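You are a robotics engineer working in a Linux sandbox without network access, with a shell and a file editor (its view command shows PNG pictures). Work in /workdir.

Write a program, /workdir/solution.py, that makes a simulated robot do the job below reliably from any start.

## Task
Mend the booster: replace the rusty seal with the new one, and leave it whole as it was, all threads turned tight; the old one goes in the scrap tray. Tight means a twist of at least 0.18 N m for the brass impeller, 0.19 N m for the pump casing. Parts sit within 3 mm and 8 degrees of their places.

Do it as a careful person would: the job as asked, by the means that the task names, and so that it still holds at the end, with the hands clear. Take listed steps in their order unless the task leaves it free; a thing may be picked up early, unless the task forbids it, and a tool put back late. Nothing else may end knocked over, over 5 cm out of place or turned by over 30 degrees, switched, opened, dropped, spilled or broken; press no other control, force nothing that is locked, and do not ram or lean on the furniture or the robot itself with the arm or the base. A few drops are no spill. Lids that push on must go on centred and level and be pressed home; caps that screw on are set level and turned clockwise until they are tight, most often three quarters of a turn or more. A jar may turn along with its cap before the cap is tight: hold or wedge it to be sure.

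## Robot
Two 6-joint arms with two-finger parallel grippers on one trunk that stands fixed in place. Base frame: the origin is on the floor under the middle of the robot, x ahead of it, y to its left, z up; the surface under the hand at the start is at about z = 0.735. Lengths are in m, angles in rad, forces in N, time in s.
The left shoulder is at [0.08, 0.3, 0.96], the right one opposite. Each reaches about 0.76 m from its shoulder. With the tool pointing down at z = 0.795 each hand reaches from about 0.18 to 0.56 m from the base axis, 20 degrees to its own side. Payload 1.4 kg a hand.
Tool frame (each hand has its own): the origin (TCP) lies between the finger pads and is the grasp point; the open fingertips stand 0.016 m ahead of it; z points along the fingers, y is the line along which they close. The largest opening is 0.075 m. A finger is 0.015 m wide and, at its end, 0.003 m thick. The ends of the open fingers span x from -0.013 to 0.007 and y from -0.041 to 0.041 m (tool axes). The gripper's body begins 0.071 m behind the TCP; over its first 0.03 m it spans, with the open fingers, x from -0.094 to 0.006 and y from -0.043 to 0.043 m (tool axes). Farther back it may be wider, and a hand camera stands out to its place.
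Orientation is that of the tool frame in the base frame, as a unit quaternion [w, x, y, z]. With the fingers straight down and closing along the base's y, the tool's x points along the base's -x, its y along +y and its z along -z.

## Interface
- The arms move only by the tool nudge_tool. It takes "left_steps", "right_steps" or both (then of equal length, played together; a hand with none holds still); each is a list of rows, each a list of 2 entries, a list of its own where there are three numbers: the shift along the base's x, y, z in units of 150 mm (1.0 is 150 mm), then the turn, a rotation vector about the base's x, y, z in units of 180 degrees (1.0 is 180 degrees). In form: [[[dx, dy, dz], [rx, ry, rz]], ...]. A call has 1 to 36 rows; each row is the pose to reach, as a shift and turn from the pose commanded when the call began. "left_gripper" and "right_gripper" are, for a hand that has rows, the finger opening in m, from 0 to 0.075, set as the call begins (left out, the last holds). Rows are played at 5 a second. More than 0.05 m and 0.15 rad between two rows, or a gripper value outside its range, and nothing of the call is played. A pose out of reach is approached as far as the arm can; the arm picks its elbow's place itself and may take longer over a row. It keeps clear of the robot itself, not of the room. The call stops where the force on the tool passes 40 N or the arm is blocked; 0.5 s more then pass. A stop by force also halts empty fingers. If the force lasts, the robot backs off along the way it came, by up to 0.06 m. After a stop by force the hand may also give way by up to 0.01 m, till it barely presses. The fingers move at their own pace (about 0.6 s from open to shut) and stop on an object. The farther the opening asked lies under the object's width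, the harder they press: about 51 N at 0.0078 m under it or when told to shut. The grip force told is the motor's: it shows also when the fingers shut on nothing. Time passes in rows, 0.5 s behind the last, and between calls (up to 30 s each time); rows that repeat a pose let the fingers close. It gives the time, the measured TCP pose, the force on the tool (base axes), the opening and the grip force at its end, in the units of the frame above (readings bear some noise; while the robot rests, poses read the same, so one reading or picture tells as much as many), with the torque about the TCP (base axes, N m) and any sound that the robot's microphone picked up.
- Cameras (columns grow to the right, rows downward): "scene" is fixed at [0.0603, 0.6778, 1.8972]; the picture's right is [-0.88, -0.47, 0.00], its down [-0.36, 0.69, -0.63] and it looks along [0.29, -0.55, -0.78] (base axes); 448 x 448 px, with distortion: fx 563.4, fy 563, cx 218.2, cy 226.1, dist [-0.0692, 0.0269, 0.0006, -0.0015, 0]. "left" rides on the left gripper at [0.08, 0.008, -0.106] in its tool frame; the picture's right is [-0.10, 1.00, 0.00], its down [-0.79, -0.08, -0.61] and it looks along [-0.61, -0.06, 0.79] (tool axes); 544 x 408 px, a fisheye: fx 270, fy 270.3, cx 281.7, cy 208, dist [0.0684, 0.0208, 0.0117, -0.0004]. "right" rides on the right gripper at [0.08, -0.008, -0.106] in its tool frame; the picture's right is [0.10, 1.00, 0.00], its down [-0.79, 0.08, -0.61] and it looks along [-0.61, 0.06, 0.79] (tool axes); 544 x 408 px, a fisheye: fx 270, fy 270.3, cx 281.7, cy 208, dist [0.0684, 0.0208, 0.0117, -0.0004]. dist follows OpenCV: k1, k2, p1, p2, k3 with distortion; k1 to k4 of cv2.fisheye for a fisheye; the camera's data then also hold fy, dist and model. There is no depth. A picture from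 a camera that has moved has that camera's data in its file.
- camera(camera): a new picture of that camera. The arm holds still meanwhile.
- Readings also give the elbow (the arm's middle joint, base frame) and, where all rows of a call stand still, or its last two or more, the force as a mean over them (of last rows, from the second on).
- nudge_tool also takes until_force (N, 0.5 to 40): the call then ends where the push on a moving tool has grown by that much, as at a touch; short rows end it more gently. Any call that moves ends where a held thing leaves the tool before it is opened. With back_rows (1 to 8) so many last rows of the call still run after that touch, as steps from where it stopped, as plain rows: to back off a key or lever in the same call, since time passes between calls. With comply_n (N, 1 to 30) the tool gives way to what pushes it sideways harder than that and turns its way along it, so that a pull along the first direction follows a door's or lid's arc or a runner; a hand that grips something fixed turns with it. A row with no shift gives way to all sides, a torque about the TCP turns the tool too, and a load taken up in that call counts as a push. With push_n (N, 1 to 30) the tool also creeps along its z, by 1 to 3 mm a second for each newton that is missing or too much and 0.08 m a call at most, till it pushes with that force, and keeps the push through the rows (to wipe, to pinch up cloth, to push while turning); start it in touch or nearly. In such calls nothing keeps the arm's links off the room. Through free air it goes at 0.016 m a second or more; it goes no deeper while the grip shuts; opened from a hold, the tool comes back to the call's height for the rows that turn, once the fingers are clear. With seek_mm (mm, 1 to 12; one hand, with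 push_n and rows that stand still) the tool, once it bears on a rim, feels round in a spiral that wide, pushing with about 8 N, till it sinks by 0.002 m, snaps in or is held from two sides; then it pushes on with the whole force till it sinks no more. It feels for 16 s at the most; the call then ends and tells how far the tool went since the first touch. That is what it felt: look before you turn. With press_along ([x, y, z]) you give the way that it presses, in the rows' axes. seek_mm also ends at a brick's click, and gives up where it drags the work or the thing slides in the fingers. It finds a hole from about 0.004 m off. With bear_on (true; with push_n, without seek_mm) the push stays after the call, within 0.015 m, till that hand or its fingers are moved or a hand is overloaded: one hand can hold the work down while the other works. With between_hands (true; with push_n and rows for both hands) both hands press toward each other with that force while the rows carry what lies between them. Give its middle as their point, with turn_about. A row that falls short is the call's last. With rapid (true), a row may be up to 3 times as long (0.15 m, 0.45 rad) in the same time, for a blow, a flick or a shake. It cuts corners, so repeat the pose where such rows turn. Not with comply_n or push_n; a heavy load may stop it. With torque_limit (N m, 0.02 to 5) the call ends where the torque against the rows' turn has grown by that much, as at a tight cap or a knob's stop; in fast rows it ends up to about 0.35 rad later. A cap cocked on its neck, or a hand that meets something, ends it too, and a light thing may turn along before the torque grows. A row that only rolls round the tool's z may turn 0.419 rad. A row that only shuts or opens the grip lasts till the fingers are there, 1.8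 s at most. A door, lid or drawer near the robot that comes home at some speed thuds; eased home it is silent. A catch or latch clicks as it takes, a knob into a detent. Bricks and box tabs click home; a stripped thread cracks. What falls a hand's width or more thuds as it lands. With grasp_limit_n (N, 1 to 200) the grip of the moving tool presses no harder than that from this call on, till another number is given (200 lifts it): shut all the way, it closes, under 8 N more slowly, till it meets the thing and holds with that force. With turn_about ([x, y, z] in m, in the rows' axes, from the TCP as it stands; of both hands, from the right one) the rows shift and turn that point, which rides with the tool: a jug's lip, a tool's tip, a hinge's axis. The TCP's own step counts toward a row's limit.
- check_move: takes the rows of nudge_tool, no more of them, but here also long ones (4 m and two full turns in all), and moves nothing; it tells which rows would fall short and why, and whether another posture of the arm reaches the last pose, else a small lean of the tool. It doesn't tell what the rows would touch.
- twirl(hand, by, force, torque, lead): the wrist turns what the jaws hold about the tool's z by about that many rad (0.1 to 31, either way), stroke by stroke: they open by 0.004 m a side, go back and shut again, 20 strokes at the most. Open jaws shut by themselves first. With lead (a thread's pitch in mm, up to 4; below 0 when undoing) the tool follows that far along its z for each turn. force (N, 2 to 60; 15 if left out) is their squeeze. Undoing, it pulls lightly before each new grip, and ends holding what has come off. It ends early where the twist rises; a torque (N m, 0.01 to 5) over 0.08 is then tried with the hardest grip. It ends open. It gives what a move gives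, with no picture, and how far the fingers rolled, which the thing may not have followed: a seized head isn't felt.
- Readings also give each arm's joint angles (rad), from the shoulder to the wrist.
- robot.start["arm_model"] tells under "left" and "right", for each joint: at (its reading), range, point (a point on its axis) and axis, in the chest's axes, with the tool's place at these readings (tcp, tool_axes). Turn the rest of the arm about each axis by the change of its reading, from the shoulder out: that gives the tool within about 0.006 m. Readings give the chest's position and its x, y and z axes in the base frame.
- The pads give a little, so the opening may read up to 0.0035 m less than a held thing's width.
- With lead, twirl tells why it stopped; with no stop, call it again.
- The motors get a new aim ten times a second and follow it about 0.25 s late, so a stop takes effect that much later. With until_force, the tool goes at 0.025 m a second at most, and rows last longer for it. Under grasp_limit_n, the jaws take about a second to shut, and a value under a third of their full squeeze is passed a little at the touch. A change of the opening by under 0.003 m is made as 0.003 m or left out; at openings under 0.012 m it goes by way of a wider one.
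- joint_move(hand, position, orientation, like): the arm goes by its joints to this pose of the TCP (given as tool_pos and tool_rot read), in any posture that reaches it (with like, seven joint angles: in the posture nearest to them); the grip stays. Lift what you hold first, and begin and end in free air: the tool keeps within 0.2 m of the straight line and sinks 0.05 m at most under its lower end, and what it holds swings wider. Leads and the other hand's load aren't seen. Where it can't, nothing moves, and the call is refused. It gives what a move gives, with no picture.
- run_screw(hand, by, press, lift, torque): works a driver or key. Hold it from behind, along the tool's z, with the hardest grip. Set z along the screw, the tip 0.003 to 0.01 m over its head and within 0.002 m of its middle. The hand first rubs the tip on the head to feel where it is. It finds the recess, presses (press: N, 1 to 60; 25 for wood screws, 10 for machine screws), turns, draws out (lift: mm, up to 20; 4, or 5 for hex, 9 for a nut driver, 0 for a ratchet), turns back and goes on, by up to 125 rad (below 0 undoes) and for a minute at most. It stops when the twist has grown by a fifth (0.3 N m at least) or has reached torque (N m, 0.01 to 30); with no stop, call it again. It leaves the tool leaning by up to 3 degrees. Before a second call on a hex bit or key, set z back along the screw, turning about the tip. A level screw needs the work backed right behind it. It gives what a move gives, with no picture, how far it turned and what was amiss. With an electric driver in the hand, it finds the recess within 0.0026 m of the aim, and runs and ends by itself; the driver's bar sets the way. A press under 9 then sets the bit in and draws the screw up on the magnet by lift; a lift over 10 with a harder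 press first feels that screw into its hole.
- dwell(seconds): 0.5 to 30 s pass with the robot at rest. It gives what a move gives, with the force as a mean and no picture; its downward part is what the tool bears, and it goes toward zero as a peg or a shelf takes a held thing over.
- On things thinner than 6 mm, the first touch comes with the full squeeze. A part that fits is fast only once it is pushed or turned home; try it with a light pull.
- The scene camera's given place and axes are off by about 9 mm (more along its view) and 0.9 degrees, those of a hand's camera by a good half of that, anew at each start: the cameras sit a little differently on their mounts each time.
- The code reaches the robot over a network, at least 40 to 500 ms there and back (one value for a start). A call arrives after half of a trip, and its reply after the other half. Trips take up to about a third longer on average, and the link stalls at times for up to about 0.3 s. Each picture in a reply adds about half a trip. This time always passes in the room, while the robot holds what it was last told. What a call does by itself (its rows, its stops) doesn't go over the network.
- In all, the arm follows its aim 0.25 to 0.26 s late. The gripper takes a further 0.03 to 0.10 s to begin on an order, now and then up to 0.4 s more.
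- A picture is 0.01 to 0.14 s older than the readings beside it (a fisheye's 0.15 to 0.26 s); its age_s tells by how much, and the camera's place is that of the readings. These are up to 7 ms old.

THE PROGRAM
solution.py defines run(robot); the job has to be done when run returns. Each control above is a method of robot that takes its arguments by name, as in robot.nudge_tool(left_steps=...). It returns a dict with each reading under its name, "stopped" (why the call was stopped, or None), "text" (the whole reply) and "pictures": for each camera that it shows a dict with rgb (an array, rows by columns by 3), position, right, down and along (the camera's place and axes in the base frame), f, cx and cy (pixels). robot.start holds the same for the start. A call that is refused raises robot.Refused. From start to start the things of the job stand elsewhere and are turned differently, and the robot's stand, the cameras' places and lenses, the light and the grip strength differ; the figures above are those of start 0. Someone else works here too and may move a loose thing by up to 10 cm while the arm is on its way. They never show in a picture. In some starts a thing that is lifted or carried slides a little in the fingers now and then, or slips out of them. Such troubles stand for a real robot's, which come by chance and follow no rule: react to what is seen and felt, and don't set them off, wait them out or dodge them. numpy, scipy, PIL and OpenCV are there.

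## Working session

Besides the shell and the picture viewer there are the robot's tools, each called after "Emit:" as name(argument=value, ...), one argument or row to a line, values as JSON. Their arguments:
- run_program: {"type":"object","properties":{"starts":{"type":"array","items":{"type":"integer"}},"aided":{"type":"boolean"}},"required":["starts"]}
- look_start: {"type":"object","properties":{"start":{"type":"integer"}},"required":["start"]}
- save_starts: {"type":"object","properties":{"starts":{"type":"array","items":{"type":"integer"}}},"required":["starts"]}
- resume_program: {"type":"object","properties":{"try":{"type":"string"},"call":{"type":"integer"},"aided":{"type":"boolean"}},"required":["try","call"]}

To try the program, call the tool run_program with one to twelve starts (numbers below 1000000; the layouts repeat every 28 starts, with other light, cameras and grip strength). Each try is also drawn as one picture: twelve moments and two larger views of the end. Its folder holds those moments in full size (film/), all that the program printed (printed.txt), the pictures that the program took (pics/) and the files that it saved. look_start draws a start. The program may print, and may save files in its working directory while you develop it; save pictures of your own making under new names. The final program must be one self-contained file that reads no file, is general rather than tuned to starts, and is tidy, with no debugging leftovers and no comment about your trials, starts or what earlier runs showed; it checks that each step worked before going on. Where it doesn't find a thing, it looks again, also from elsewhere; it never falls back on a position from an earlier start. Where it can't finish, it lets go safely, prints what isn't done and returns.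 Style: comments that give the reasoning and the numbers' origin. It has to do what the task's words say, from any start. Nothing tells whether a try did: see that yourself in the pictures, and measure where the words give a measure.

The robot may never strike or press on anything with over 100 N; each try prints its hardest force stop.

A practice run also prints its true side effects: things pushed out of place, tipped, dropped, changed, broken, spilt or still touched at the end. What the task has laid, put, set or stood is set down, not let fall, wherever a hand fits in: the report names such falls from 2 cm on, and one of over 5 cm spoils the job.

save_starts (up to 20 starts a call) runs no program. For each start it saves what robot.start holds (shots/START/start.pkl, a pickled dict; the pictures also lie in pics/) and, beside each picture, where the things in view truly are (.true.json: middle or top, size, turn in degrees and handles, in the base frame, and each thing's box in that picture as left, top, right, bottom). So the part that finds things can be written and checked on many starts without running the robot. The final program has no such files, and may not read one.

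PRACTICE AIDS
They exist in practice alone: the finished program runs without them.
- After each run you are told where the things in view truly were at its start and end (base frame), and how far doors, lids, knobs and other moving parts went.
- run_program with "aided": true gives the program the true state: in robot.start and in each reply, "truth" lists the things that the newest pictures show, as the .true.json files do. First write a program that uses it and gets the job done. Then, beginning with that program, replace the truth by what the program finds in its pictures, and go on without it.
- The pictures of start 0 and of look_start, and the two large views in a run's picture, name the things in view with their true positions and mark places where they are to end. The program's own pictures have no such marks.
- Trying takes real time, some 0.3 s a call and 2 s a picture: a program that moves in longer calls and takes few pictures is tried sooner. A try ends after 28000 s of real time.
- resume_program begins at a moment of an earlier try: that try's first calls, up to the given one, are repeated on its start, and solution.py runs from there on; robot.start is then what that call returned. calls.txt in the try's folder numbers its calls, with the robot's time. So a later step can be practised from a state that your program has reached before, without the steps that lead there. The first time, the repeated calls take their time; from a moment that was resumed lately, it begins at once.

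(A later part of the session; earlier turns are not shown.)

View /tmp/a.png

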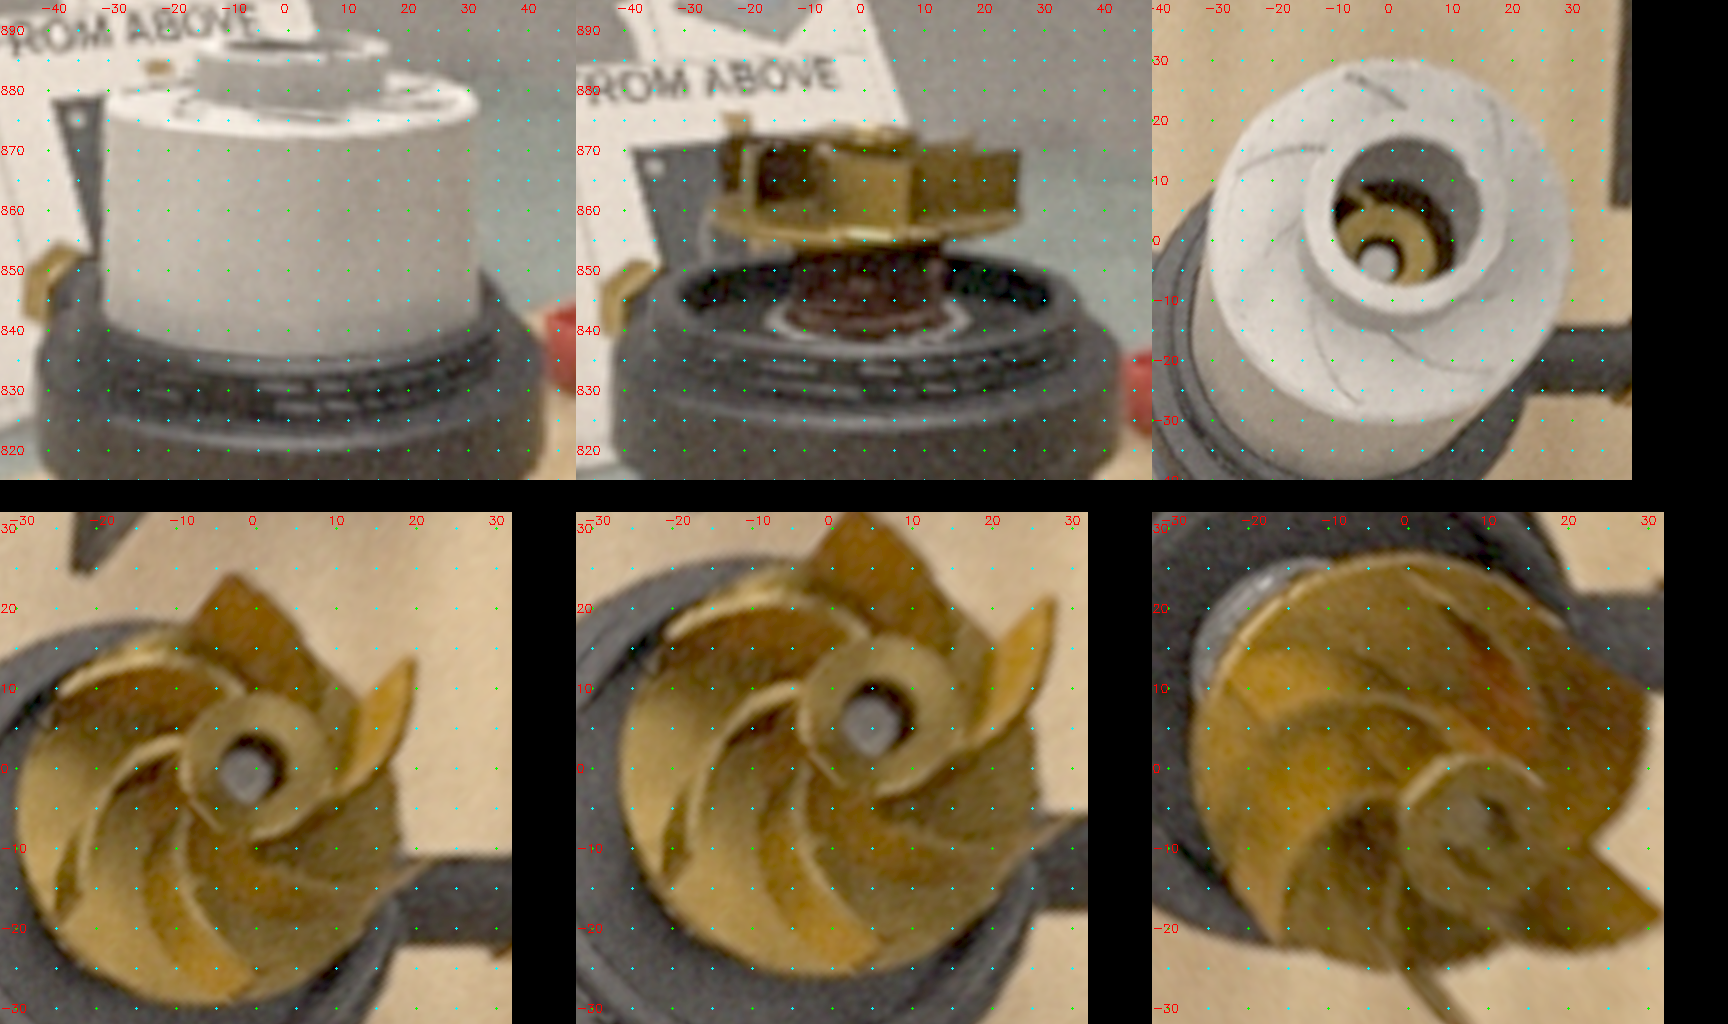

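```bash
cd /workdir; ls; ls dev runs; cat dev/p1_core.py
```

```text
dev
pics
runs
shots
solution.py
start0
dev:
ba.py
base0.py
dbg.py
env.py
kin.py
mk.sh
p1_core.py
p2_models.py
p4_arm.py
undist.py
util.py

runs:
003_start0
004_start0
005_start0
006_start0
007_start0
import numpy as np
import cv2
from scipy.spatial.transform import Rotation

# ---------------------------------------------------------------- geometry

UP = np.array([0.0, 0.0, 1.0])


def rot(vector):
    return cv2.Rodrigues(np.asarray(vector, float))[0]


def rotvec(matrix):
    return Rotation.from_matrix(matrix).as_rotvec()


def pose(position=(0, 0, 0), rotation=np.eye(3)):
    frame = np.eye(4)
    frame[:3, :3], frame[:3, 3] = rotation, position
    return frame


def inv(frame):
    return pose(-frame[:3, :3].T @ frame[:3, 3], frame[:3, :3].T)


def apply(frame, points):
    return np.asarray(points, float) @ frame[:3, :3].T + frame[:3, 3]


def about(pivot, turn, shift=(0, 0, 0)):
    """The rigid motion that turns about a pivot and then shifts."""
    matrix = rot(turn)
    return pose(np.asarray(pivot) - matrix @ pivot + shift, matrix)


def unit(vectors):
    vectors = np.asarray(vectors, float)
    return vectors / np.maximum(np.linalg.norm(vectors, axis=-1, keepdims=True), 1e-12)


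def wrap(angle, period=2 * np.pi):
    return (angle + period / 2) % period - period / 2


def heading(angle):
    return np.stack([np.cos(angle), np.sin(angle), np.zeros_like(angle)], -1)


# ---------------------------------------------------------------- pictures

BRIGHT, WARM, COLOUR, BLUE = range(4)
GAMMA = 2.2


class Picture:
    """A picture with its lens, and the channels in which edges are sought."""

    def __init__(self, data):
        self.data = data
        # A lens blurs light, not grey levels: edges lie true only where the gamma is undone.
        self.light = cv2.GaussianBlur((np.asarray(data["rgb"], np.float32) / 255)**GAMMA, (0, 0), 0.6)
        self.rgb = 255 * self.light**(1 / GAMMA)
        self.height, self.width = self.rgb.shape[:2]
        self.focal = np.array([data["f"], data.get("fy", data["f"])])
        self.centre = np.array([data["cx"], data["cy"]])
        self.given = pose(data["position"], Rotation.from_matrix(
            np.column_stack([data["right"], data["down"], data["along"]])).as_matrix())
        self.hidden = np.zeros((self.height, self.width), np.uint8)

    def project(self, points):
        """Pixels of points given in the camera's frame."""
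        k = self.data["dist"]
        x, y, z = np.moveaxis(points, -1, 0)
        off = np.maximum(np.hypot(x, y), 1e-9)
        angle = np.arctan2(off, z)
        if self.data["model"] == "fisheye":
            a = np.minimum(angle, 1.6)
            radius = a * (1 + k[0] * a**2 + k[1] * a**4 + k[2] * a**6 + k[3] * a**8)
        else:
            a = np.tan(np.minimum(angle, 0.9))
            radius = a * (1 + k[0] * a**2 + k[1] * a**4)
        return np.stack([x, y], -1) * (radius / off)[..., None] * self.focal + self.centre

    def rays(self, pixels):
        """Unit rays in the camera's frame through pixels of a fisheye."""
        plane = (np.asarray(pixels, float) - self.centre) / self.focal
        radius = np.maximum(np.linalg.norm(plane, axis=-1), 1e-9)
        a, k = np.linspace(0, 1.5, 600), self.data["dist"]
        angle = np.interp(radius, a * (1 + k[0] * a**2 + k[1] * a**4 + k[2] * a**6 + k[3] * a**8), a)
        return np.concatenate([plane * (np.sin(angle) / radius)[..., None], np.cos(angle)[..., None]], -1)

    def sample(self, pixels, image=None):
        image = self.rgb if image is None else image
        flat = np.asarray(pixels, np.float32).reshape(-1, 2)
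        rows = -(-len(flat) // 1000) or 1
        grid = np.zeros((rows * 1000, 2), np.float32)
        grid[:len(flat)] = flat
        values = cv2.remap(image, grid.reshape(rows, 1000, 2), None, cv2.INTER_LINEAR,
                           borderMode=cv2.BORDER_REPLICATE)
        return values.reshape(rows * 1000, -1)[:len(flat)].reshape(np.shape(pixels)[:-1] + image.shape[2:])

    def shows(self, pixels, margin=3):
        inside = ((pixels >= margin) & (pixels < np.array([self.width, self.height]) - 1 - margin)).all(-1)
        return inside & (self.sample(pixels, self.hidden) == 0)

    def hide(self, points, margin):
        """Mask the convex outline of points given in the camera's frame."""
        hull = cv2.convexHull(np.round(self.project(points)).astype(np.int32).reshape(-1, 2))
        cv2.fillConvexPoly(self.hidden, hull, 255)
        cv2.polylines(self.hidden, [hull], True, 255, 2 * margin + 1)

    def edge_offsets(self, pixels, normals, channel, sign, reach):
        """How far along each normal the best edge lies, and how strong it is."""
        steps = np.arange(-reach - 2, reach + 2.01, 0.5)
        across = normals[:, ::-1] * [1, -1]
        line = pixels[:, None] + steps[:, None] * normals[:, None]
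        light = sum(self.sample(line + k * across[:, None], self.light) for k in (-1, 0, 1)) / 3
        each = np.arange(len(pixels))

        def slopes(colour):
            slope = ((colour[:, 4:] - colour[:, :-4]) + 2 * (colour[:, 3:-1] - colour[:, 1:-3])) / 4
            red, green, blue = np.moveaxis(slope, -1, 0)
            options = np.stack([(red + green + blue) / 3, red - 0.5 * (green + blue),
                                np.sqrt((slope**2).mean(-1)), blue - 0.5 * red])
            return options[channel, each] * np.where(channel == COLOUR, 1, sign)[:, None]

        strength, linear = slopes(255 * light**(1 / GAMMA)), slopes(light)
        steps = steps[2:-2]
        peak = (strength[:, 1:-1] >= strength[:, :-2]) & (strength[:, 1:-1] > strength[:, 2:])
        merit = np.where(peak, strength[:, 1:-1], 0) * np.exp(-0.5 * (steps[1:-1] / (0.9 * reach))**2)
        best = merit.argmax(1) + 1
        found = np.where(merit.max(1) > 0, strength[each, best], 0)
        near = np.clip(best[:, None] + np.arange(-2, 3), 1, len(steps) - 2)
        best = near[each, linear[each[:, None], near].argmax(1)]
        a, b, c = (linear[each, best + k] for k in (-1, 0, 1))
        fine = np.clip(0.5 * (a - c) / np.minimum(a - 2 * b + c, -1e-9), -0.5, 0.5)
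        return steps[best] + 0.5 * fine, found


class Edges:
    """Points on a body's edges: place, tangent, a direction that leads across the edge, and what is
    expected that way (a channel, and +1 if it rises, -1 if it falls)."""

    def __init__(self):
        self.parts = []

    def add(self, points, tangents, across, channel, sign=1, group=0, weight=1.0):
        shape = np.shape(points)
        self.parts.append([np.asarray(points, float), np.broadcast_to(tangents, shape), np.broadcast_to(across, shape)]
                          + [np.broadcast_to(value, shape[:1]) for value in (channel, sign, group, weight)])

    def line(self, start, end, count, *what, **more):
        share = (np.arange(count)[:, None] + 0.5) / count
        start, end = np.asarray(start, float), np.asarray(end, float)
        self.add(start + share * (end - start), unit(end - start), *what, **more)

    def arrays(self):
        return [np.concatenate(column) for column in zip(*self.parts)]


def edge_pixels(picture, frame, edges):
    """The visible edge points with their pixels and the edges' normals in the picture."""
    points, tangents, across, *rest = edges.arrays()
    pixels, ahead, beside = picture.project(apply(frame, np.stack([points, points + 2e-4 * tangents,
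                                                                   points + 2e-4 * across])))
    normals = unit(ahead - pixels)[:, ::-1] * [1, -1]
    normals *= np.sign(((beside - pixels) * normals).sum(1))[:, None]
    seen = picture.shows(pixels)
    return [column[seen] for column in (points, pixels, normals, *rest)]


class Fit:
    """Pulls a body's edges onto the edges of a picture.

    `frame` is the first guess of the body's pose in the camera's frame, `model(eye)` gives its edges as seen
    from a place in its own frame, `spread` tells how far the guess may be off (three shifts and three turns about
    `pivot`, in the body's axes), and `reaches` how many pixels are searched in each round.
    """

    def __init__(self, picture, frame, model, spread, reaches, pivot=(0, 0, 0), start=None):
        spread, pivot = np.asarray(spread, float), np.asarray(pivot, float)
        x = np.zeros(6) if start is None else np.array(start, float)
        self.share, self.support, self.doubt, self.groups = 0.0, 0.0, spread, {}
        for reach in reaches:
            now = frame @ about(pivot, x[3:], x[:3])
            points, pixels, normals, channel, sign, group, weight = edge_pixels(picture, now, model(inv(now)[:3, 3]))
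            if len(points) < 8:
                break
            offsets, strength = picture.edge_offsets(pixels, normals, channel, sign, reach)
            # The pictures' grain gives slopes of up to 2 grey levels a pixel.
            trust = np.clip((strength - 1.5) / 4, 0, 1)
            moved = np.stack([apply(frame @ about(pivot, y[3:], y[:3]), points) for y in x + 1e-5 * np.eye(6)])
            slopes = (((picture.project(moved) - pixels) * normals).sum(-1) / 1e-5).T * spread
            step = np.zeros(6)
            for scale in np.geomspace(reach, max(0.25 * reach, 0.45), 5):
                left = offsets - slopes @ step
                weights = weight * trust / (1 + (left / scale)**2)**2 / max(0.25 * reach, 0.6)**2
                information = slopes.T @ (slopes * weights[:, None]) + np.eye(6)
                step = np.linalg.solve(information, slopes.T @ (weights * offsets) - x / spread)
            x = x + step * spread
            left = offsets - slopes @ step
            good = trust * np.exp(-0.5 * (left / 0.8)**2)
            self.share, self.support = good.mean(), good.sum()
            self.doubt = np.sqrt(np.diag(np.linalg.inv(information))) * spread
            self.groups = {g: (good[group == g].sum(), int((group == g).sum())) for g in np.unique(group)}
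            self.debug = points, pixels, normals, offsets, left, good, group
        self.x, self.frame = x, frame @ about(pivot, x[3:], x[:3])
        self.merit = self.support - 0.5 * ((x / spread)**2).sum()
```

```bash
cd /workdir; cat dev/p2_models.py; cat dev/p4_arm.py
```

```text
# ---------------------------------------------------------------- the hand as its camera sees it

MAX_OPEN = 0.075
# Outline of a finger in the tool's frame, its pad at y = 0: the pad's far edge, then the finger's back.
PAD_EDGE = np.array([[0.0049, 0, 0.0166], [-0.0081, 0, 0.0153], [-0.0463, 0, -0.0420]])
BACK_EDGE = np.array([[0.0070, 0.0022, 0.0159], [0.0088, 0.0061, -0.0144], [0.0106, 0.0173, -0.0461]])


def nominal_mount(side):
    """The camera's pose in the tool's frame; side is +1 for the left hand, -1 for the right."""
    along = unit([-0.6093, -0.0597 * side, 0.7907])
    right = np.array([-0.0975 * side, 0.9952, 0])
    right = unit(right - along * (right @ along))
    return pose([0.0795, 0.0078 * side, -0.106], np.column_stack([right, np.cross(along, right), along]))


def finger_outline(finger, width):
    return [(edge + [0, width / 2, 0]) * [1, finger, 1] for edge in (PAD_EDGE, BACK_EDGE)]


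def gripper_edges(side):
    """The open gripper's outline, which is dark against all that lies behind it."""
    edges = Edges()
    for finger in (-1, 1):
        pad, back = finger_outline(finger, MAX_OPEN)
        edges.line(pad[0], pad[1], 4, [0, -finger, 0.3], BRIGHT)
        edges.line(pad[1], 0.1 * pad[1] + 0.9 * pad[2], 22, [0, -finger, 0], BRIGHT)
        edges.line(back[0], back[1], 14, [0, finger, 0], BRIGHT)
        edges.line(back[1], back[2], 16, [0, finger, 0], BRIGHT)
        edges.line((2 * pad[0] + back[0]) / 3, (pad[0] + 2 * back[0]) / 3, 2, UP, BRIGHT)
    edges.line([0.005, 0.008 * side, -0.0621], [0.005, 0.022 * side, -0.0621], 8, UP, BRIGHT)
    edges.line([0.005, -0.016 * side, -0.0722], [0.005, -0.002 * side, -0.0722], 8, UP, BRIGHT)
    return edges


def fit_mount(picture, side):
    """The camera's true pose on the tool, from the open fingers' outline."""
    mount = nominal_mount(side)
    edges = gripper_edges(side)
    fits = [Fit(picture, inv(mount), lambda eye: edges, [0.0035] * 3 + [0.005] * 3, [14, 8, 5, 3, 2, 2],
                mount[:3, 3], [dx, dy, dz, 0, 0, 0])
            for dx, dz in ((0.004, 0.004), (-0.004, -0.004), (0.004, -0.004), (-0.004, 0.004))
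            for dy in (-0.005, 0, 0.005)]
    return max(fits, key=lambda fit: fit.merit)


def hide_gripper(picture, mount, width):
    to_camera = inv(mount)
    for finger in (-1, 1):
        pad, back = finger_outline(finger, width)
        root = np.array([[0.011, width / 2 + 0.02, -0.06], [0.011, width / 2, -0.06],
                         [-0.06, width / 2, -0.065]]) * [1, finger, 1]
        picture.hide(apply(to_camera, np.vstack([pad[:2], back[:2], (pad[1] + pad[2]) / 2])), 2)
        picture.hide(apply(to_camera, np.vstack([pad[1:], back[1:], root])), 2)
    body = [[0.008, y, z] for y in np.linspace(-0.06, 0.06, 7) for z in (-0.059, -0.15)]
    picture.hide(apply(to_camera, body), 2)


# ---------------------------------------------------------------- the board and the pump's body
# The pump's frame: its origin is on the floor under the shaft, its axes are the board's. Sizes are measured.

BOARD_Z = 0.747
BOARD_HALF = np.array([0.165, 0.44])
GEO = dict(px=0.0599, py=0.0648, pz=0.7543, sx=0.0493, sy=0.0543, sz=0.7577, sr=0.0032, fr=0.042, f0=0.826, f1=0.837, bx=0.165, by=0.44)


def clear_of(points, eye, cylinders):
    """Which points the eye sees past upright cylinders (x, y, radius, bottom, top)."""
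    seen = np.ones(len(points), bool)
    way = eye - points
    flat = np.maximum((way[:, :2]**2).sum(1), 1e-12)
    rise = np.where(np.abs(way[:, 2]) < 1e-9, 1e-9, way[:, 2])
    for x, y, radius, bottom, top in cylinders:
        ends = np.sort(np.stack([(bottom - points[:, 2]) / rise, (top - points[:, 2]) / rise]), 0)
        first, last = np.maximum(ends[0], 0), np.minimum(ends[1], 1)
        offset = points[:, :2] - [x, y]
        nearest = np.clip(-(offset * way[:, :2]).sum(1) / flat, first, np.maximum(first, last))
        seen &= (first >= last) | (np.linalg.norm(offset + nearest[:, None] * way[:, :2], axis=1) > radius)
    return seen


def rectangle_sides(half):
    corners = np.array([[1, -1, 0], [1, 1, 0], [-1, 1, 0], [-1, -1, 0]]) * [half[0], half[1], 0]
    return [(corners[k], corners[(k + 1) % 4], heading(np.array(k * np.pi / 2))) for k in range(4)]


BOARD, PLATE, SCREWS, FLANGE = range(4)


def bench_edges(eye, top=0.915, g=GEO):
    """Edges of the board, the pump's foot plate, its screws and its flange; the pump reaches up to `top`."""
    edges = Edges()
    for start, end, out in rectangle_sides([g['bx'], g['by']]):
        level = UP * (0.735 if (eye - start) @ out > 0 else BOARD_Z)
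        edges.line(start + level, end + level, int(np.linalg.norm(end - start) / 0.008), out, WARM, -1, BOARD, 0.5)
    for start, end, out in rectangle_sides([g['px'], g['py']]):
        level = UP * (BOARD_Z if (eye - start) @ out > 0 else g['pz'])
        edges.line(start + level, end + level, 40, out, BRIGHT, 1, PLATE)
    ring = heading(np.arange(10) * np.pi / 5)
    for sx in (-1, 1):
        for sy in (-1, 1):
            centre = np.array([sx * g['sx'], sy * g['sy'], g['sz']])
            far = ring[ring @ unit((eye - centre) * [1, 1, 0]) < 0.4]
            edges.add(centre + g['sr'] * far, np.cross(UP, far), far, BRIGHT, -1, SCREWS)
    columns = edges.arrays()
    seen = clear_of(columns[0], eye, [(0, 0, 0.045, 0.753, min(top, 0.9)), (0, 0, 0.028, 0.753, top),
                                      (0.06, 0, 0.016, 0.82, 0.845)])
    edges.parts = [[column[seen] for column in columns]]
    distance = np.linalg.norm(eye[:2])
    if distance > 0.06:
        for turn in (-1, 1):
            out = heading(np.arctan2(eye[1], eye[0]) + turn * np.arccos(g['fr'] / distance))
            edges.line(g['fr'] * out + UP * g['f0'], g['fr'] * out + UP * g['f1'], 8, out, BRIGHT, 1, FLANGE)
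    return edges


def coarse_turns(picture, frame, edges, pivot, limit):
    """Turns of the camera that best lay the board's and the plate's outline on the border of the wood."""
    points, _, normals, _, _, group, _ = edge_pixels(picture, frame, edges)
    outline = group <= PLATE
    if outline.sum() < 10:
        return []
    points, normals = apply(frame, points[outline]), normals[outline] * np.where(group[outline] == BOARD, 1, -1)[:, None]
    soft = cv2.GaussianBlur(picture.rgb, (0, 0), 2) + 12
    wood = np.clip(np.log(soft[..., 0] / soft[..., 2]), 0, 0.55)
    steps = np.arange(-limit, limit + 1e-6, 0.02)
    turns = np.array([[a, b, c] for a in steps for b in steps for c in steps[::3]])
    pixels = picture.project(np.einsum("kij,nj->kni", Rotation.from_rotvec(turns).as_matrix(), points))
    score = ((picture.sample(pixels - 5 * normals, wood) - picture.sample(pixels + 5 * normals, wood))
             * picture.shows(pixels)).sum(1)
    best = []
    for k in np.argsort(-score):
        if all(np.linalg.norm(turns[k] - other) > 0.05 for other in best):
            best.append(turns[k])
            if len(best) == 3:
                break
    return [np.r_[0, 0, 0, frame[:3, :3].T @ turn] for turn in best]
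# ---------------------------------------------------------------- one arm

class Trouble(Exception):
    """A step that can't be finished."""


def gap(target, frame):
    """Shift and turn, in the outer frame's axes, that take a pose to the target."""
    return np.r_[target[:3, 3] - frame[:3, 3], rotvec(target[:3, :3] @ frame[:3, :3].T)]


def moved(frame, change):
    return pose(frame[:3, 3] + change[:3], rot(change[3:]) @ frame[:3, :3])


class Kinematics:
    """The arm's six joints, as robot.start describes them."""

    def __init__(self, model, chest):
        real = [k for k, axis in enumerate(model["axis"]) if np.any(axis)]
        self.home, self.limits = np.array(model["at"])[real], np.array(model["range"])[real]
        self.points, self.axes = np.array(model["point"])[real] + chest, unit(np.array(model["axis"])[real])
        self.tool = pose(np.array(model["tcp"]) + chest,
                         Rotation.from_matrix(np.array(model["tool_axes"]).T).as_matrix())

    def forward(self, angles):
        """The tool's pose and its Jacobian."""
        frame, axes, points = np.eye(4), [], []
        for point, axis, angle in zip(self.points, self.axes, angles - self.home):
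            axes.append(frame[:3, :3] @ axis)
            points.append(apply(frame, point))
            frame = frame @ about(point, axis * angle)
        frame = frame @ self.tool
        return frame, np.vstack([np.cross(axes, frame[:3, 3] - points).T, np.transpose(axes)])

    def inverse(self, target, angles):
        """The joint angles nearest to `angles` that reach the target, and by how much they miss it."""
        for _ in range(40):
            frame, jacobian = self.forward(angles)
            miss = gap(target, frame)
            if np.linalg.norm(miss) < 2e-5:
                break
            step = np.linalg.solve(jacobian.T @ jacobian + 5e-5 * np.eye(6), jacobian.T @ miss)
            angles = np.clip(angles + step * min(1, 0.4 / np.abs(step).max()), *self.limits.T)
        return angles, np.linalg.norm(miss)


class Arm:
    """Moves a hand to true poses in the pump's frame.

    The readings come from the motors, whose zeros are off by degrees. Every picture that shows the board gives
    the tool's true pose; from these come the joints' offsets, and the newest one corrects what they leave over.
    """

    def __init__(self, robot, name):
        self.robot, self.name, self.side = robot, name, 1 if name == "left" else -1
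        self.kinematics = Kinematics(robot.start["arm_model"][name], np.array(robot.start["chest position"]))
        self.angles = self.kinematics.home
        self.take(robot.start)
        self.command = self.read
        self.mount = nominal_mount(self.side)
        self.offsets, self.shift, self.rest = np.zeros(6), np.zeros(3), np.zeros(6)
        self.fixes = []

    def take(self, reply):
        self.reply = reply
        w, *xyz = reply[self.name + "_tool_rot"]
        self.read = pose(reply[self.name + "_tool_pos"], Rotation.from_quat([*xyz, w]).as_matrix())
        self.angles = self.kinematics.inverse(self.read, self.angles)[0]
        self.force, self.torque = np.array(reply[self.name + "_force"]), np.array(reply[self.name + "_ft_torque"])
        self.width, self.squeeze = reply[self.name + "_width"], reply[self.name + "_finger_force"]

    def true_pose(self, angles):
        frame = self.kinematics.forward(angles + self.offsets)[0]
        return moved(frame, self.rest + np.r_[self.shift, 0, 0, 0])

    @property
    def tool(self):
        """Where the tool truly is."""
        return self.true_pose(self.angles)

    @property
    def aim(self):
        """Where it would truly be if it followed its command exactly."""
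        return self.true_pose(self.kinematics.inverse(self.command, self.angles)[0])

    def angles_for(self, target, near=None):
        near = self.angles if near is None else near
        angles, miss = self.kinematics.inverse(moved(target, -self.rest - np.r_[self.shift, 0, 0, 0]),
                                               near + self.offsets)
        return angles - self.offsets, miss

    def learn(self, tool, free=True):
        """Take in a true pose of the tool; only those of a free arm tell of the joints' offsets."""
        if free:
            self.fixes = self.fixes[-24:] + [(self.angles, tool)]
            weight = np.repeat([1 / 0.0015, 1 / 0.006], 3)
            # The offsets of the big joints are under a degree, those of the wrist up to five.
            prior = np.diag(1 / np.array([0.015, 0.015, 0.015, 0.05, 0.05, 0.05, 1, 1, 1])**2)
            for _ in range(3):
                information, pull = prior.copy(), -prior @ np.r_[self.offsets, 0, 0, 0]
                for angles, seen in self.fixes:
                    frame, jacobian = self.kinematics.forward(angles + self.offsets)
                    slopes = np.hstack([jacobian, np.eye(6)[:, :3]]) * weight[:, None]
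                    information += slopes.T @ slopes
                    pull += slopes.T @ ((gap(seen, frame) - np.r_[self.shift, 0, 0, 0]) * weight)
                step = np.linalg.solve(information, pull)
                self.offsets, self.shift = self.offsets + step[:6], self.shift + step[6:]
        self.rest = np.zeros(6)
        self.rest = gap(tool, self.tool)

    def play(self, poses, grip=None, **options):
        """Play true poses as rows; tells why the call was stopped, if it was."""
        angles, commands = self.angles, []
        for target in poses:
            angles = self.angles_for(target, angles)[0]
            commands.append(self.kinematics.forward(angles)[0])
        return self.send(commands, grip, **options)

    def send(self, commands, grip=None, **options):
        rows, last = [], self.command
        for command in commands:
            change = gap(command, last)
            count = max(1, int(np.ceil(max(np.linalg.norm(change[:3]) / 0.045, np.linalg.norm(change[3:]) / 0.14))))
            rows += [moved(last, change * k / count) for k in range(1, count + 1)]
            last = command
        for first in range(0, len(rows), 36):
            batch = rows[first:first + 36]
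            changes = [gap(row, self.command) for row in batch]
            call = {self.name + "_steps": [[(c[:3] / 0.15).tolist(), (c[3:] / np.pi).tolist()] for c in changes]}
            if grip is not None:
                call[self.name + "_gripper"] = float(np.clip(grip, 0, MAX_OPEN))
            self.take(self.robot.nudge_tool(**call, **options))
            self.command = batch[-1]
            stop = self.reply["stopped"] or next((key for key in self.reply if "out of reach" in key), None)
            if stop:
                self.command = self.read
                return stop
        return None

    def line(self, target, step=0.025, hold=1):
        start = self.aim
        change = gap(target, start)
        count = max(1, int(np.ceil(max(np.linalg.norm(change[:3]) / step, np.linalg.norm(change[3:]) / 0.1))))
        return [moved(start, change * k / count) for k in range(1, count + 1)] + [target] * hold

    def go(self, target, step=0.025, grip=None, hold=1, **options):
        return self.play(self.line(target, step, hold), grip, **options)

    def jaws(self, width, rows=4, **options):
        self.send([self.command] * rows, width, **options)

    def picture(self):
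        picture = Picture(self.robot.camera(camera=self.name)["pictures"][self.name])
        hide_gripper(picture, self.mount, self.width)
        return picture
```

```bash
cd /workdir; cat dev/dbg.py; cat dev/mk.sh; cat /tmp/e1.py; cat dev/env.py; cat dev/util.py
```

```text
np.set_printoptions(suppress=True,linewidth=220,precision=4)
def mm(v): return (np.asarray(v)*1000).round(1)
def gp(g): return f'{mm(g[:3])} {np.degrees(g[3:]).round(1)}'
def tr(reply,names):
    return ' | '.join(f"{t['name']} {t['centre']} y{t['yaw']} t{t['tilt']}" for t in reply.get('truth',[]) if 'centre' in t and any(n in t['name'] for n in names) and 'repair' not in t['name'])
def st(a,tag='',names=()):
    ex={k:v for k,v in a.reply.items() if not (k.startswith(('left_','right_','chest')) or k in('t','text','truth','pictures','arm_model') or 'joints allow' in k or v is None)}
    print(tag,'t',a.reply['t'],'read-cmd',gp(gap(a.read,a.command)),'F',a.force,'T',a.torque,'w',a.width,a.squeeze,ex or '',tr(a.reply,names))
DOWN=np.diag([-1.,1,-1])
GRASP=np.array([-0.002,0,0.007])
def grasp_pose(point,yaw,tilt):
    R=rot(UP*yaw)@rot([0,-tilt,0])@DOWN
    return pose(np.asarray(point)-R@GRASP,R)
def fix(a,top=0.915,free=True,wide=False,cover=()):
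    p=a.picture(); cam=a.tool@a.mount; piv=cam[:3,3]; model=lambda e:bench_edges(e,top)
    if wide:
        S=coarse_turns(p,inv(cam),model(piv),piv,0.12)
        b=max([Fit(p,inv(cam),model,[.012]*3+[.06]*3,[14,10,7,5,3,2,2],piv,s) for s in S+[None]],key=lambda f:f.merit)
    else: b=Fit(p,inv(cam),model,[.004]*3+[.02]*3,[10,7,5,3,2,2],piv)
    tool=inv(b.frame)@inv(a.mount); print('   fix',round(b.share,2),round(b.support),'surprise',gp(gap(tool,a.tool)))
    a.learn(tool,free); return p,b
def begin(robot,C):
    A={}
    for h in('left','right'):
        a=A[h]=Arm(robot,h); a.shift=-np.r_[C[:2],0]
        if h in robot.start['pictures'] and robot.start['t']==0: a.mount=inv(fit_mount(Picture(robot.start['pictures'][h]),a.side).frame)
    return A
def radial(a): 
    s=a.kinematics.points[0]+a.shift; return np.arctan2(-s[1],-s[0])
import pickle
def save(A,f='state.pkl'): pickle.dump({h:{k:v for k,v in a.__dict__.items() if k not in('robot','reply','kinematics')} for h,a in A.items()},open(f,'wb'))
def thing(a,name):
    t=[t for t in a.reply['truth'] if name in t['name'] and 'centre' in t and 'repair' not in t['name']]
    return t[0] if t else None
def up(frame,dz): return moved(frame,np.r_[0,0,dz,0,0,0])
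def unscrew(a,name,z,y,span,T,opening,lead,top,n=12):
    N=(name,)
    for k in range(n):
        a.go(grasp_pose([0,0,z],y,T),0.01); st(a,'down',N)
        a.jaws(0); st(a,'shut',N)
        m=int(span/0.1)+1
        a.play([grasp_pose([0,0,z+0.001+lead*span*i/m/6.283],y+span*i/m,T) for i in range(1,m+1)]); st(a,'turn',N)
        z+=lead*span/6.283; z0=a.tool[2,3]; base=a.aim
        a.go(up(base,0.008),0.002); st(a,'pull %.1f'%((a.tool[2,3]-z0)*1000),N); fix(a,top,free=False); a.rest*=0
        if a.tool[2,3]-z0>0.005 and a.force[2]>-5: return True
        a.go(base,0.004); a.jaws(opening); st(a,'open',N)
        a.play([grasp_pose([0,0,z+0.002],y+span*(1-i/m),T) for i in range(0,m+1)]); fix(a,top)
def strokes(a,name,z,spans,T,opening,lead,top,grip=0,**kw):
    N=(name,)
    for k,(y,y1) in enumerate(spans):
        span=y1-y
        a.go(grasp_pose([0,0,z],y,T),0.01)
        a.jaws(grip,**kw); st(a,'shut',N)
        m=int(abs(span)/0.12)+1
        a.play([grasp_pose([0,0,z+0.001+lead*span*i/m/6.283],y+span*i/m,T) for i in range(1,m+1)]); st(a,'turn',N)
        z+=lead*span/6.283
        if k==len(spans)-1: return z
        a.jaws(opening); yn=spans[k+1][0]
        a.play([grasp_pose([0,0,z+0.002],y1+(yn-y1)*i/m,T) for i in range(0,m+1)]); fix(a,top)
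def setdown(a,xy,z,yaw,T,high,name,opening):
    a.go(grasp_pose([*xy,high],yaw,T)); fix(a)
    a.go(grasp_pose([*xy,z+0.02],yaw,T)); st(a,'over',(name,)); fix(a)
    a.go(grasp_pose([*xy,z-0.012],yaw,T),0.002,until_force=5); st(a,'touch %.4f'%apply(a.tool,GRASP)[2],(name,)); fix(a,free=False); a.rest*=0
    a.jaws(opening); st(a,'open',(name,)); a.go(up(a.aim,0.04),0.01); fix(a); st(a,'left',(name,))
def survey(a,T,top,z):
    y0=radial(a)
    for d,dz,dy,t in[(0,0.03,0,T),(0.03,0.02,0.7,T),(0.03,0.02,-0.7,T),(0.09,0.0,0,0.8),(0.0,0.0,0,0.0)]:
        y=y0+dy
        if t==0: a.go(grasp_pose([0,0,z+0.03],y0,T)); y=y0+1.5; a.go(grasp_pose([0,0,z+0.03],y,T)); dz=0.02; t=0.1
        a.go(grasp_pose([-d*np.cos(y),-d*np.sin(y),z+dz],y,t),grip=0.075); fix(a,top)
    a.go(grasp_pose([0,0,z+0.03],y0,T)); fix(a,top)
#!/bin/bash
cd /workdir; for f in dev/p[1-4]_*.py dev/dbg.py $1; do cat $f; echo; echo; done > solution.py
def run(robot):
    A=begin(robot,[0.432,0]); a=A['left']; b=A['right']; T=np.radians(22); y0=radial(a); N=('casing',); D=np.radians
    a.go(grasp_pose([-0.07*np.cos(y0),-0.07*np.sin(y0),0.96],y0,T)); fix(a,wide=True)
    for dy in(0.8,-0.8):
        a.go(grasp_pose([0,0,0.95],y0+dy,T)); fix(a)
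    a.go(grasp_pose([0,0,0.95],D(-60),T),grip=0.065); fix(a)
    z=strokes(a,'casing',0.908,D([[-60,20]]+[[-100,20]]*5+[[-100,-40]]),T,0.065,0.003,0.92)
    a.go(up(a.aim,0.015),0.003); st(a,'lift',('casing','diff','body')); fix(a,0.97)
    a.go(up(a.aim,0.045),0.005); st(a,'lift',('casing','diff','body')); fix(a,0.97)
    setdown(a,[0.07,0.30],0.908-0.84+0.747,D(0),T,0.975,'casing',0.065)
    a.go(up(a.aim,0.06)); survey(a,T,0.89,0.90)
    a.go(grasp_pose([0,0,0.882],y0,T),0.01); fix(a,0.89); st(a,'at',('diff',))
    a.jaws(0,6,grasp_limit_n=15); st(a,'shut',('diff',))
    for k in range(3):
        a.go(up(a.aim,0.015),0.003); st(a,'lift',('diff','imp')); fix(a,0.97)
    a.go(up(a.aim,0.01),0.003);
    setdown(a,[0.07,0.17],0.882-0.839+0.747,D(-20),T,0.94,'diff',0.075)
    a.go(up(a.aim,0.08)); survey(a,T,0.875,0.885)
    save(A)
import sys,time,re; sys.path.insert(0,'/workdir/dev')
from util import *
for _f in sorted(glob.glob('/workdir/dev/p[1-3]_*.py'))+['/workdir/dev/ba.py']: exec(compile(open(_f).read(),_f,'exec'))
def locate(d,side,M,C,width=0.075,top=0.915):
    p=Picture(d); hide_gripper(p,M,width)
    tool=p.given@inv(nominal_mount(side)); cam=pose(-np.r_[C[:2],0])@tool@M; piv=cam[:3,3]
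    st=coarse_turns(p,inv(cam),bench_edges(piv,top),piv,0.12)
    b=max([Fit(p,inv(cam),lambda e:bench_edges(e,top),[.012]*3+[.06]*3,[14,10,7,5,3,2,2],piv,s) for s in st+[None]],key=lambda f:f.merit)
    return p,b
def rectify(p,frame,origin,ex,ey,xr,yr,S=8,gamma=0.55,grid=True):
    """view of a plane; xr, yr in mm; y upward"""
    xs=np.arange(xr[0],xr[1],1/S); ys=np.arange(yr[1],yr[0],-1/S); X,Y=np.meshgrid(xs,ys)
    P=np.asarray(origin)+X[...,None]*1e-3*ex+Y[...,None]*1e-3*ey
    m=p.project(apply(frame,P)).astype(np.float32)
    im=cv2.remap(np.ascontiguousarray(p.data['rgb'][...,::-1]),m,None,cv2.INTER_CUBIC)
    im=(255*(im/255.)**gamma).astype(np.uint8)
    if grid:
        for x in range(-(-xr[0]//5)*5,xr[1],5):
            for y in range(-(-yr[0]//5)*5,yr[1],5): cv2.circle(im,(int((x-xr[0])*S),int((yr[1]-y)*S)),1,(0,255,0) if x%10==0 and y%10==0 else (255,255,0),-1)
        for x in range(-(-xr[0]//10)*10,xr[1],10): cv2.putText(im,str(x),(int((x-xr[0])*S)-8,12),0,.4,(0,0,255))
        for y in range(-(-yr[0]//10)*10,yr[1],10): cv2.putText(im,str(y),(0,int((yr[1]-y)*S)+4),0,.4,(0,0,255))
    return im
def side_view(p,frame,xr,yr,c=(0,0,0),**k):
    eye=inv(frame)[:3,3]; d=unit((np.asarray(c)-eye)*[1,1,0]); return rectify(p,frame,np.asarray(c,float),np.cross(d,UP),UP,xr,yr,**k)
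def top_view(p,frame,z,r,c=(0,0),**k): return rectify(p,frame,np.array([c[0],c[1],z]),np.array([1.,0,0]),np.array([0,1.,0]),(-r,r),(-r,r),**k)
import json,pickle,glob,sys,cv2,numpy as np
np.set_printoptions(suppress=True,linewidth=200,precision=4)
def start(i): return pickle.load(open(f'/workdir/shots/{i}/start.pkl','rb'))
def loadpic(f):
    c=json.load(open(f[:-4]+'.json')); c['rgb']=cv2.imread(f)[...,::-1].copy(); return c
def truth0(i):
    T={}
    for c in ['scene','left','right']:
        for t in json.load(open(f'/workdir/shots/{i}/pics/000_{c}.true.json'))['things']:
            if 'centre' in t: T[t['name']]=t
    return T
def draw(pic,fits,S=2,crop=None,gamma=0.7):
    im=(255*(pic.data['rgb'][...,::-1]/255.)**gamma).astype(np.uint8)
    im=cv2.resize(im,None,fx=S,fy=S,interpolation=cv2.INTER_CUBIC)
    for f in fits:
        if not hasattr(f,'debug'): continue
        _,px,n,off,left,good,g=f.debug
        for p,nn,o,l,gd in zip(px,n,off,left,good):
            q=((p+nn*(o-l)+.5)*S-.5)*16
            cv2.circle(im,(int(q[0]),int(q[1])),16,(0,255,0) if gd>.5 else (0,0,255),-1,cv2.LINE_AA,4)
    if crop: im=im[crop[1]*S:crop[3]*S,crop[0]*S:crop[2]*S]
    return im
def sheet(ims,cols,f='/tmp/a.png'):
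    h=max(i.shape[0] for i in ims); w=max(i.shape[1] for i in ims); rows=-(-len(ims)//cols)
    o=np.zeros((rows*h,cols*w,3),np.uint8)
    for k,i in enumerate(ims): o[(k//cols)*h:(k//cols)*h+i.shape[0],(k%cols)*w:(k%cols)*w+i.shape[1]]=i
    cv2.imwrite(f,o)
```

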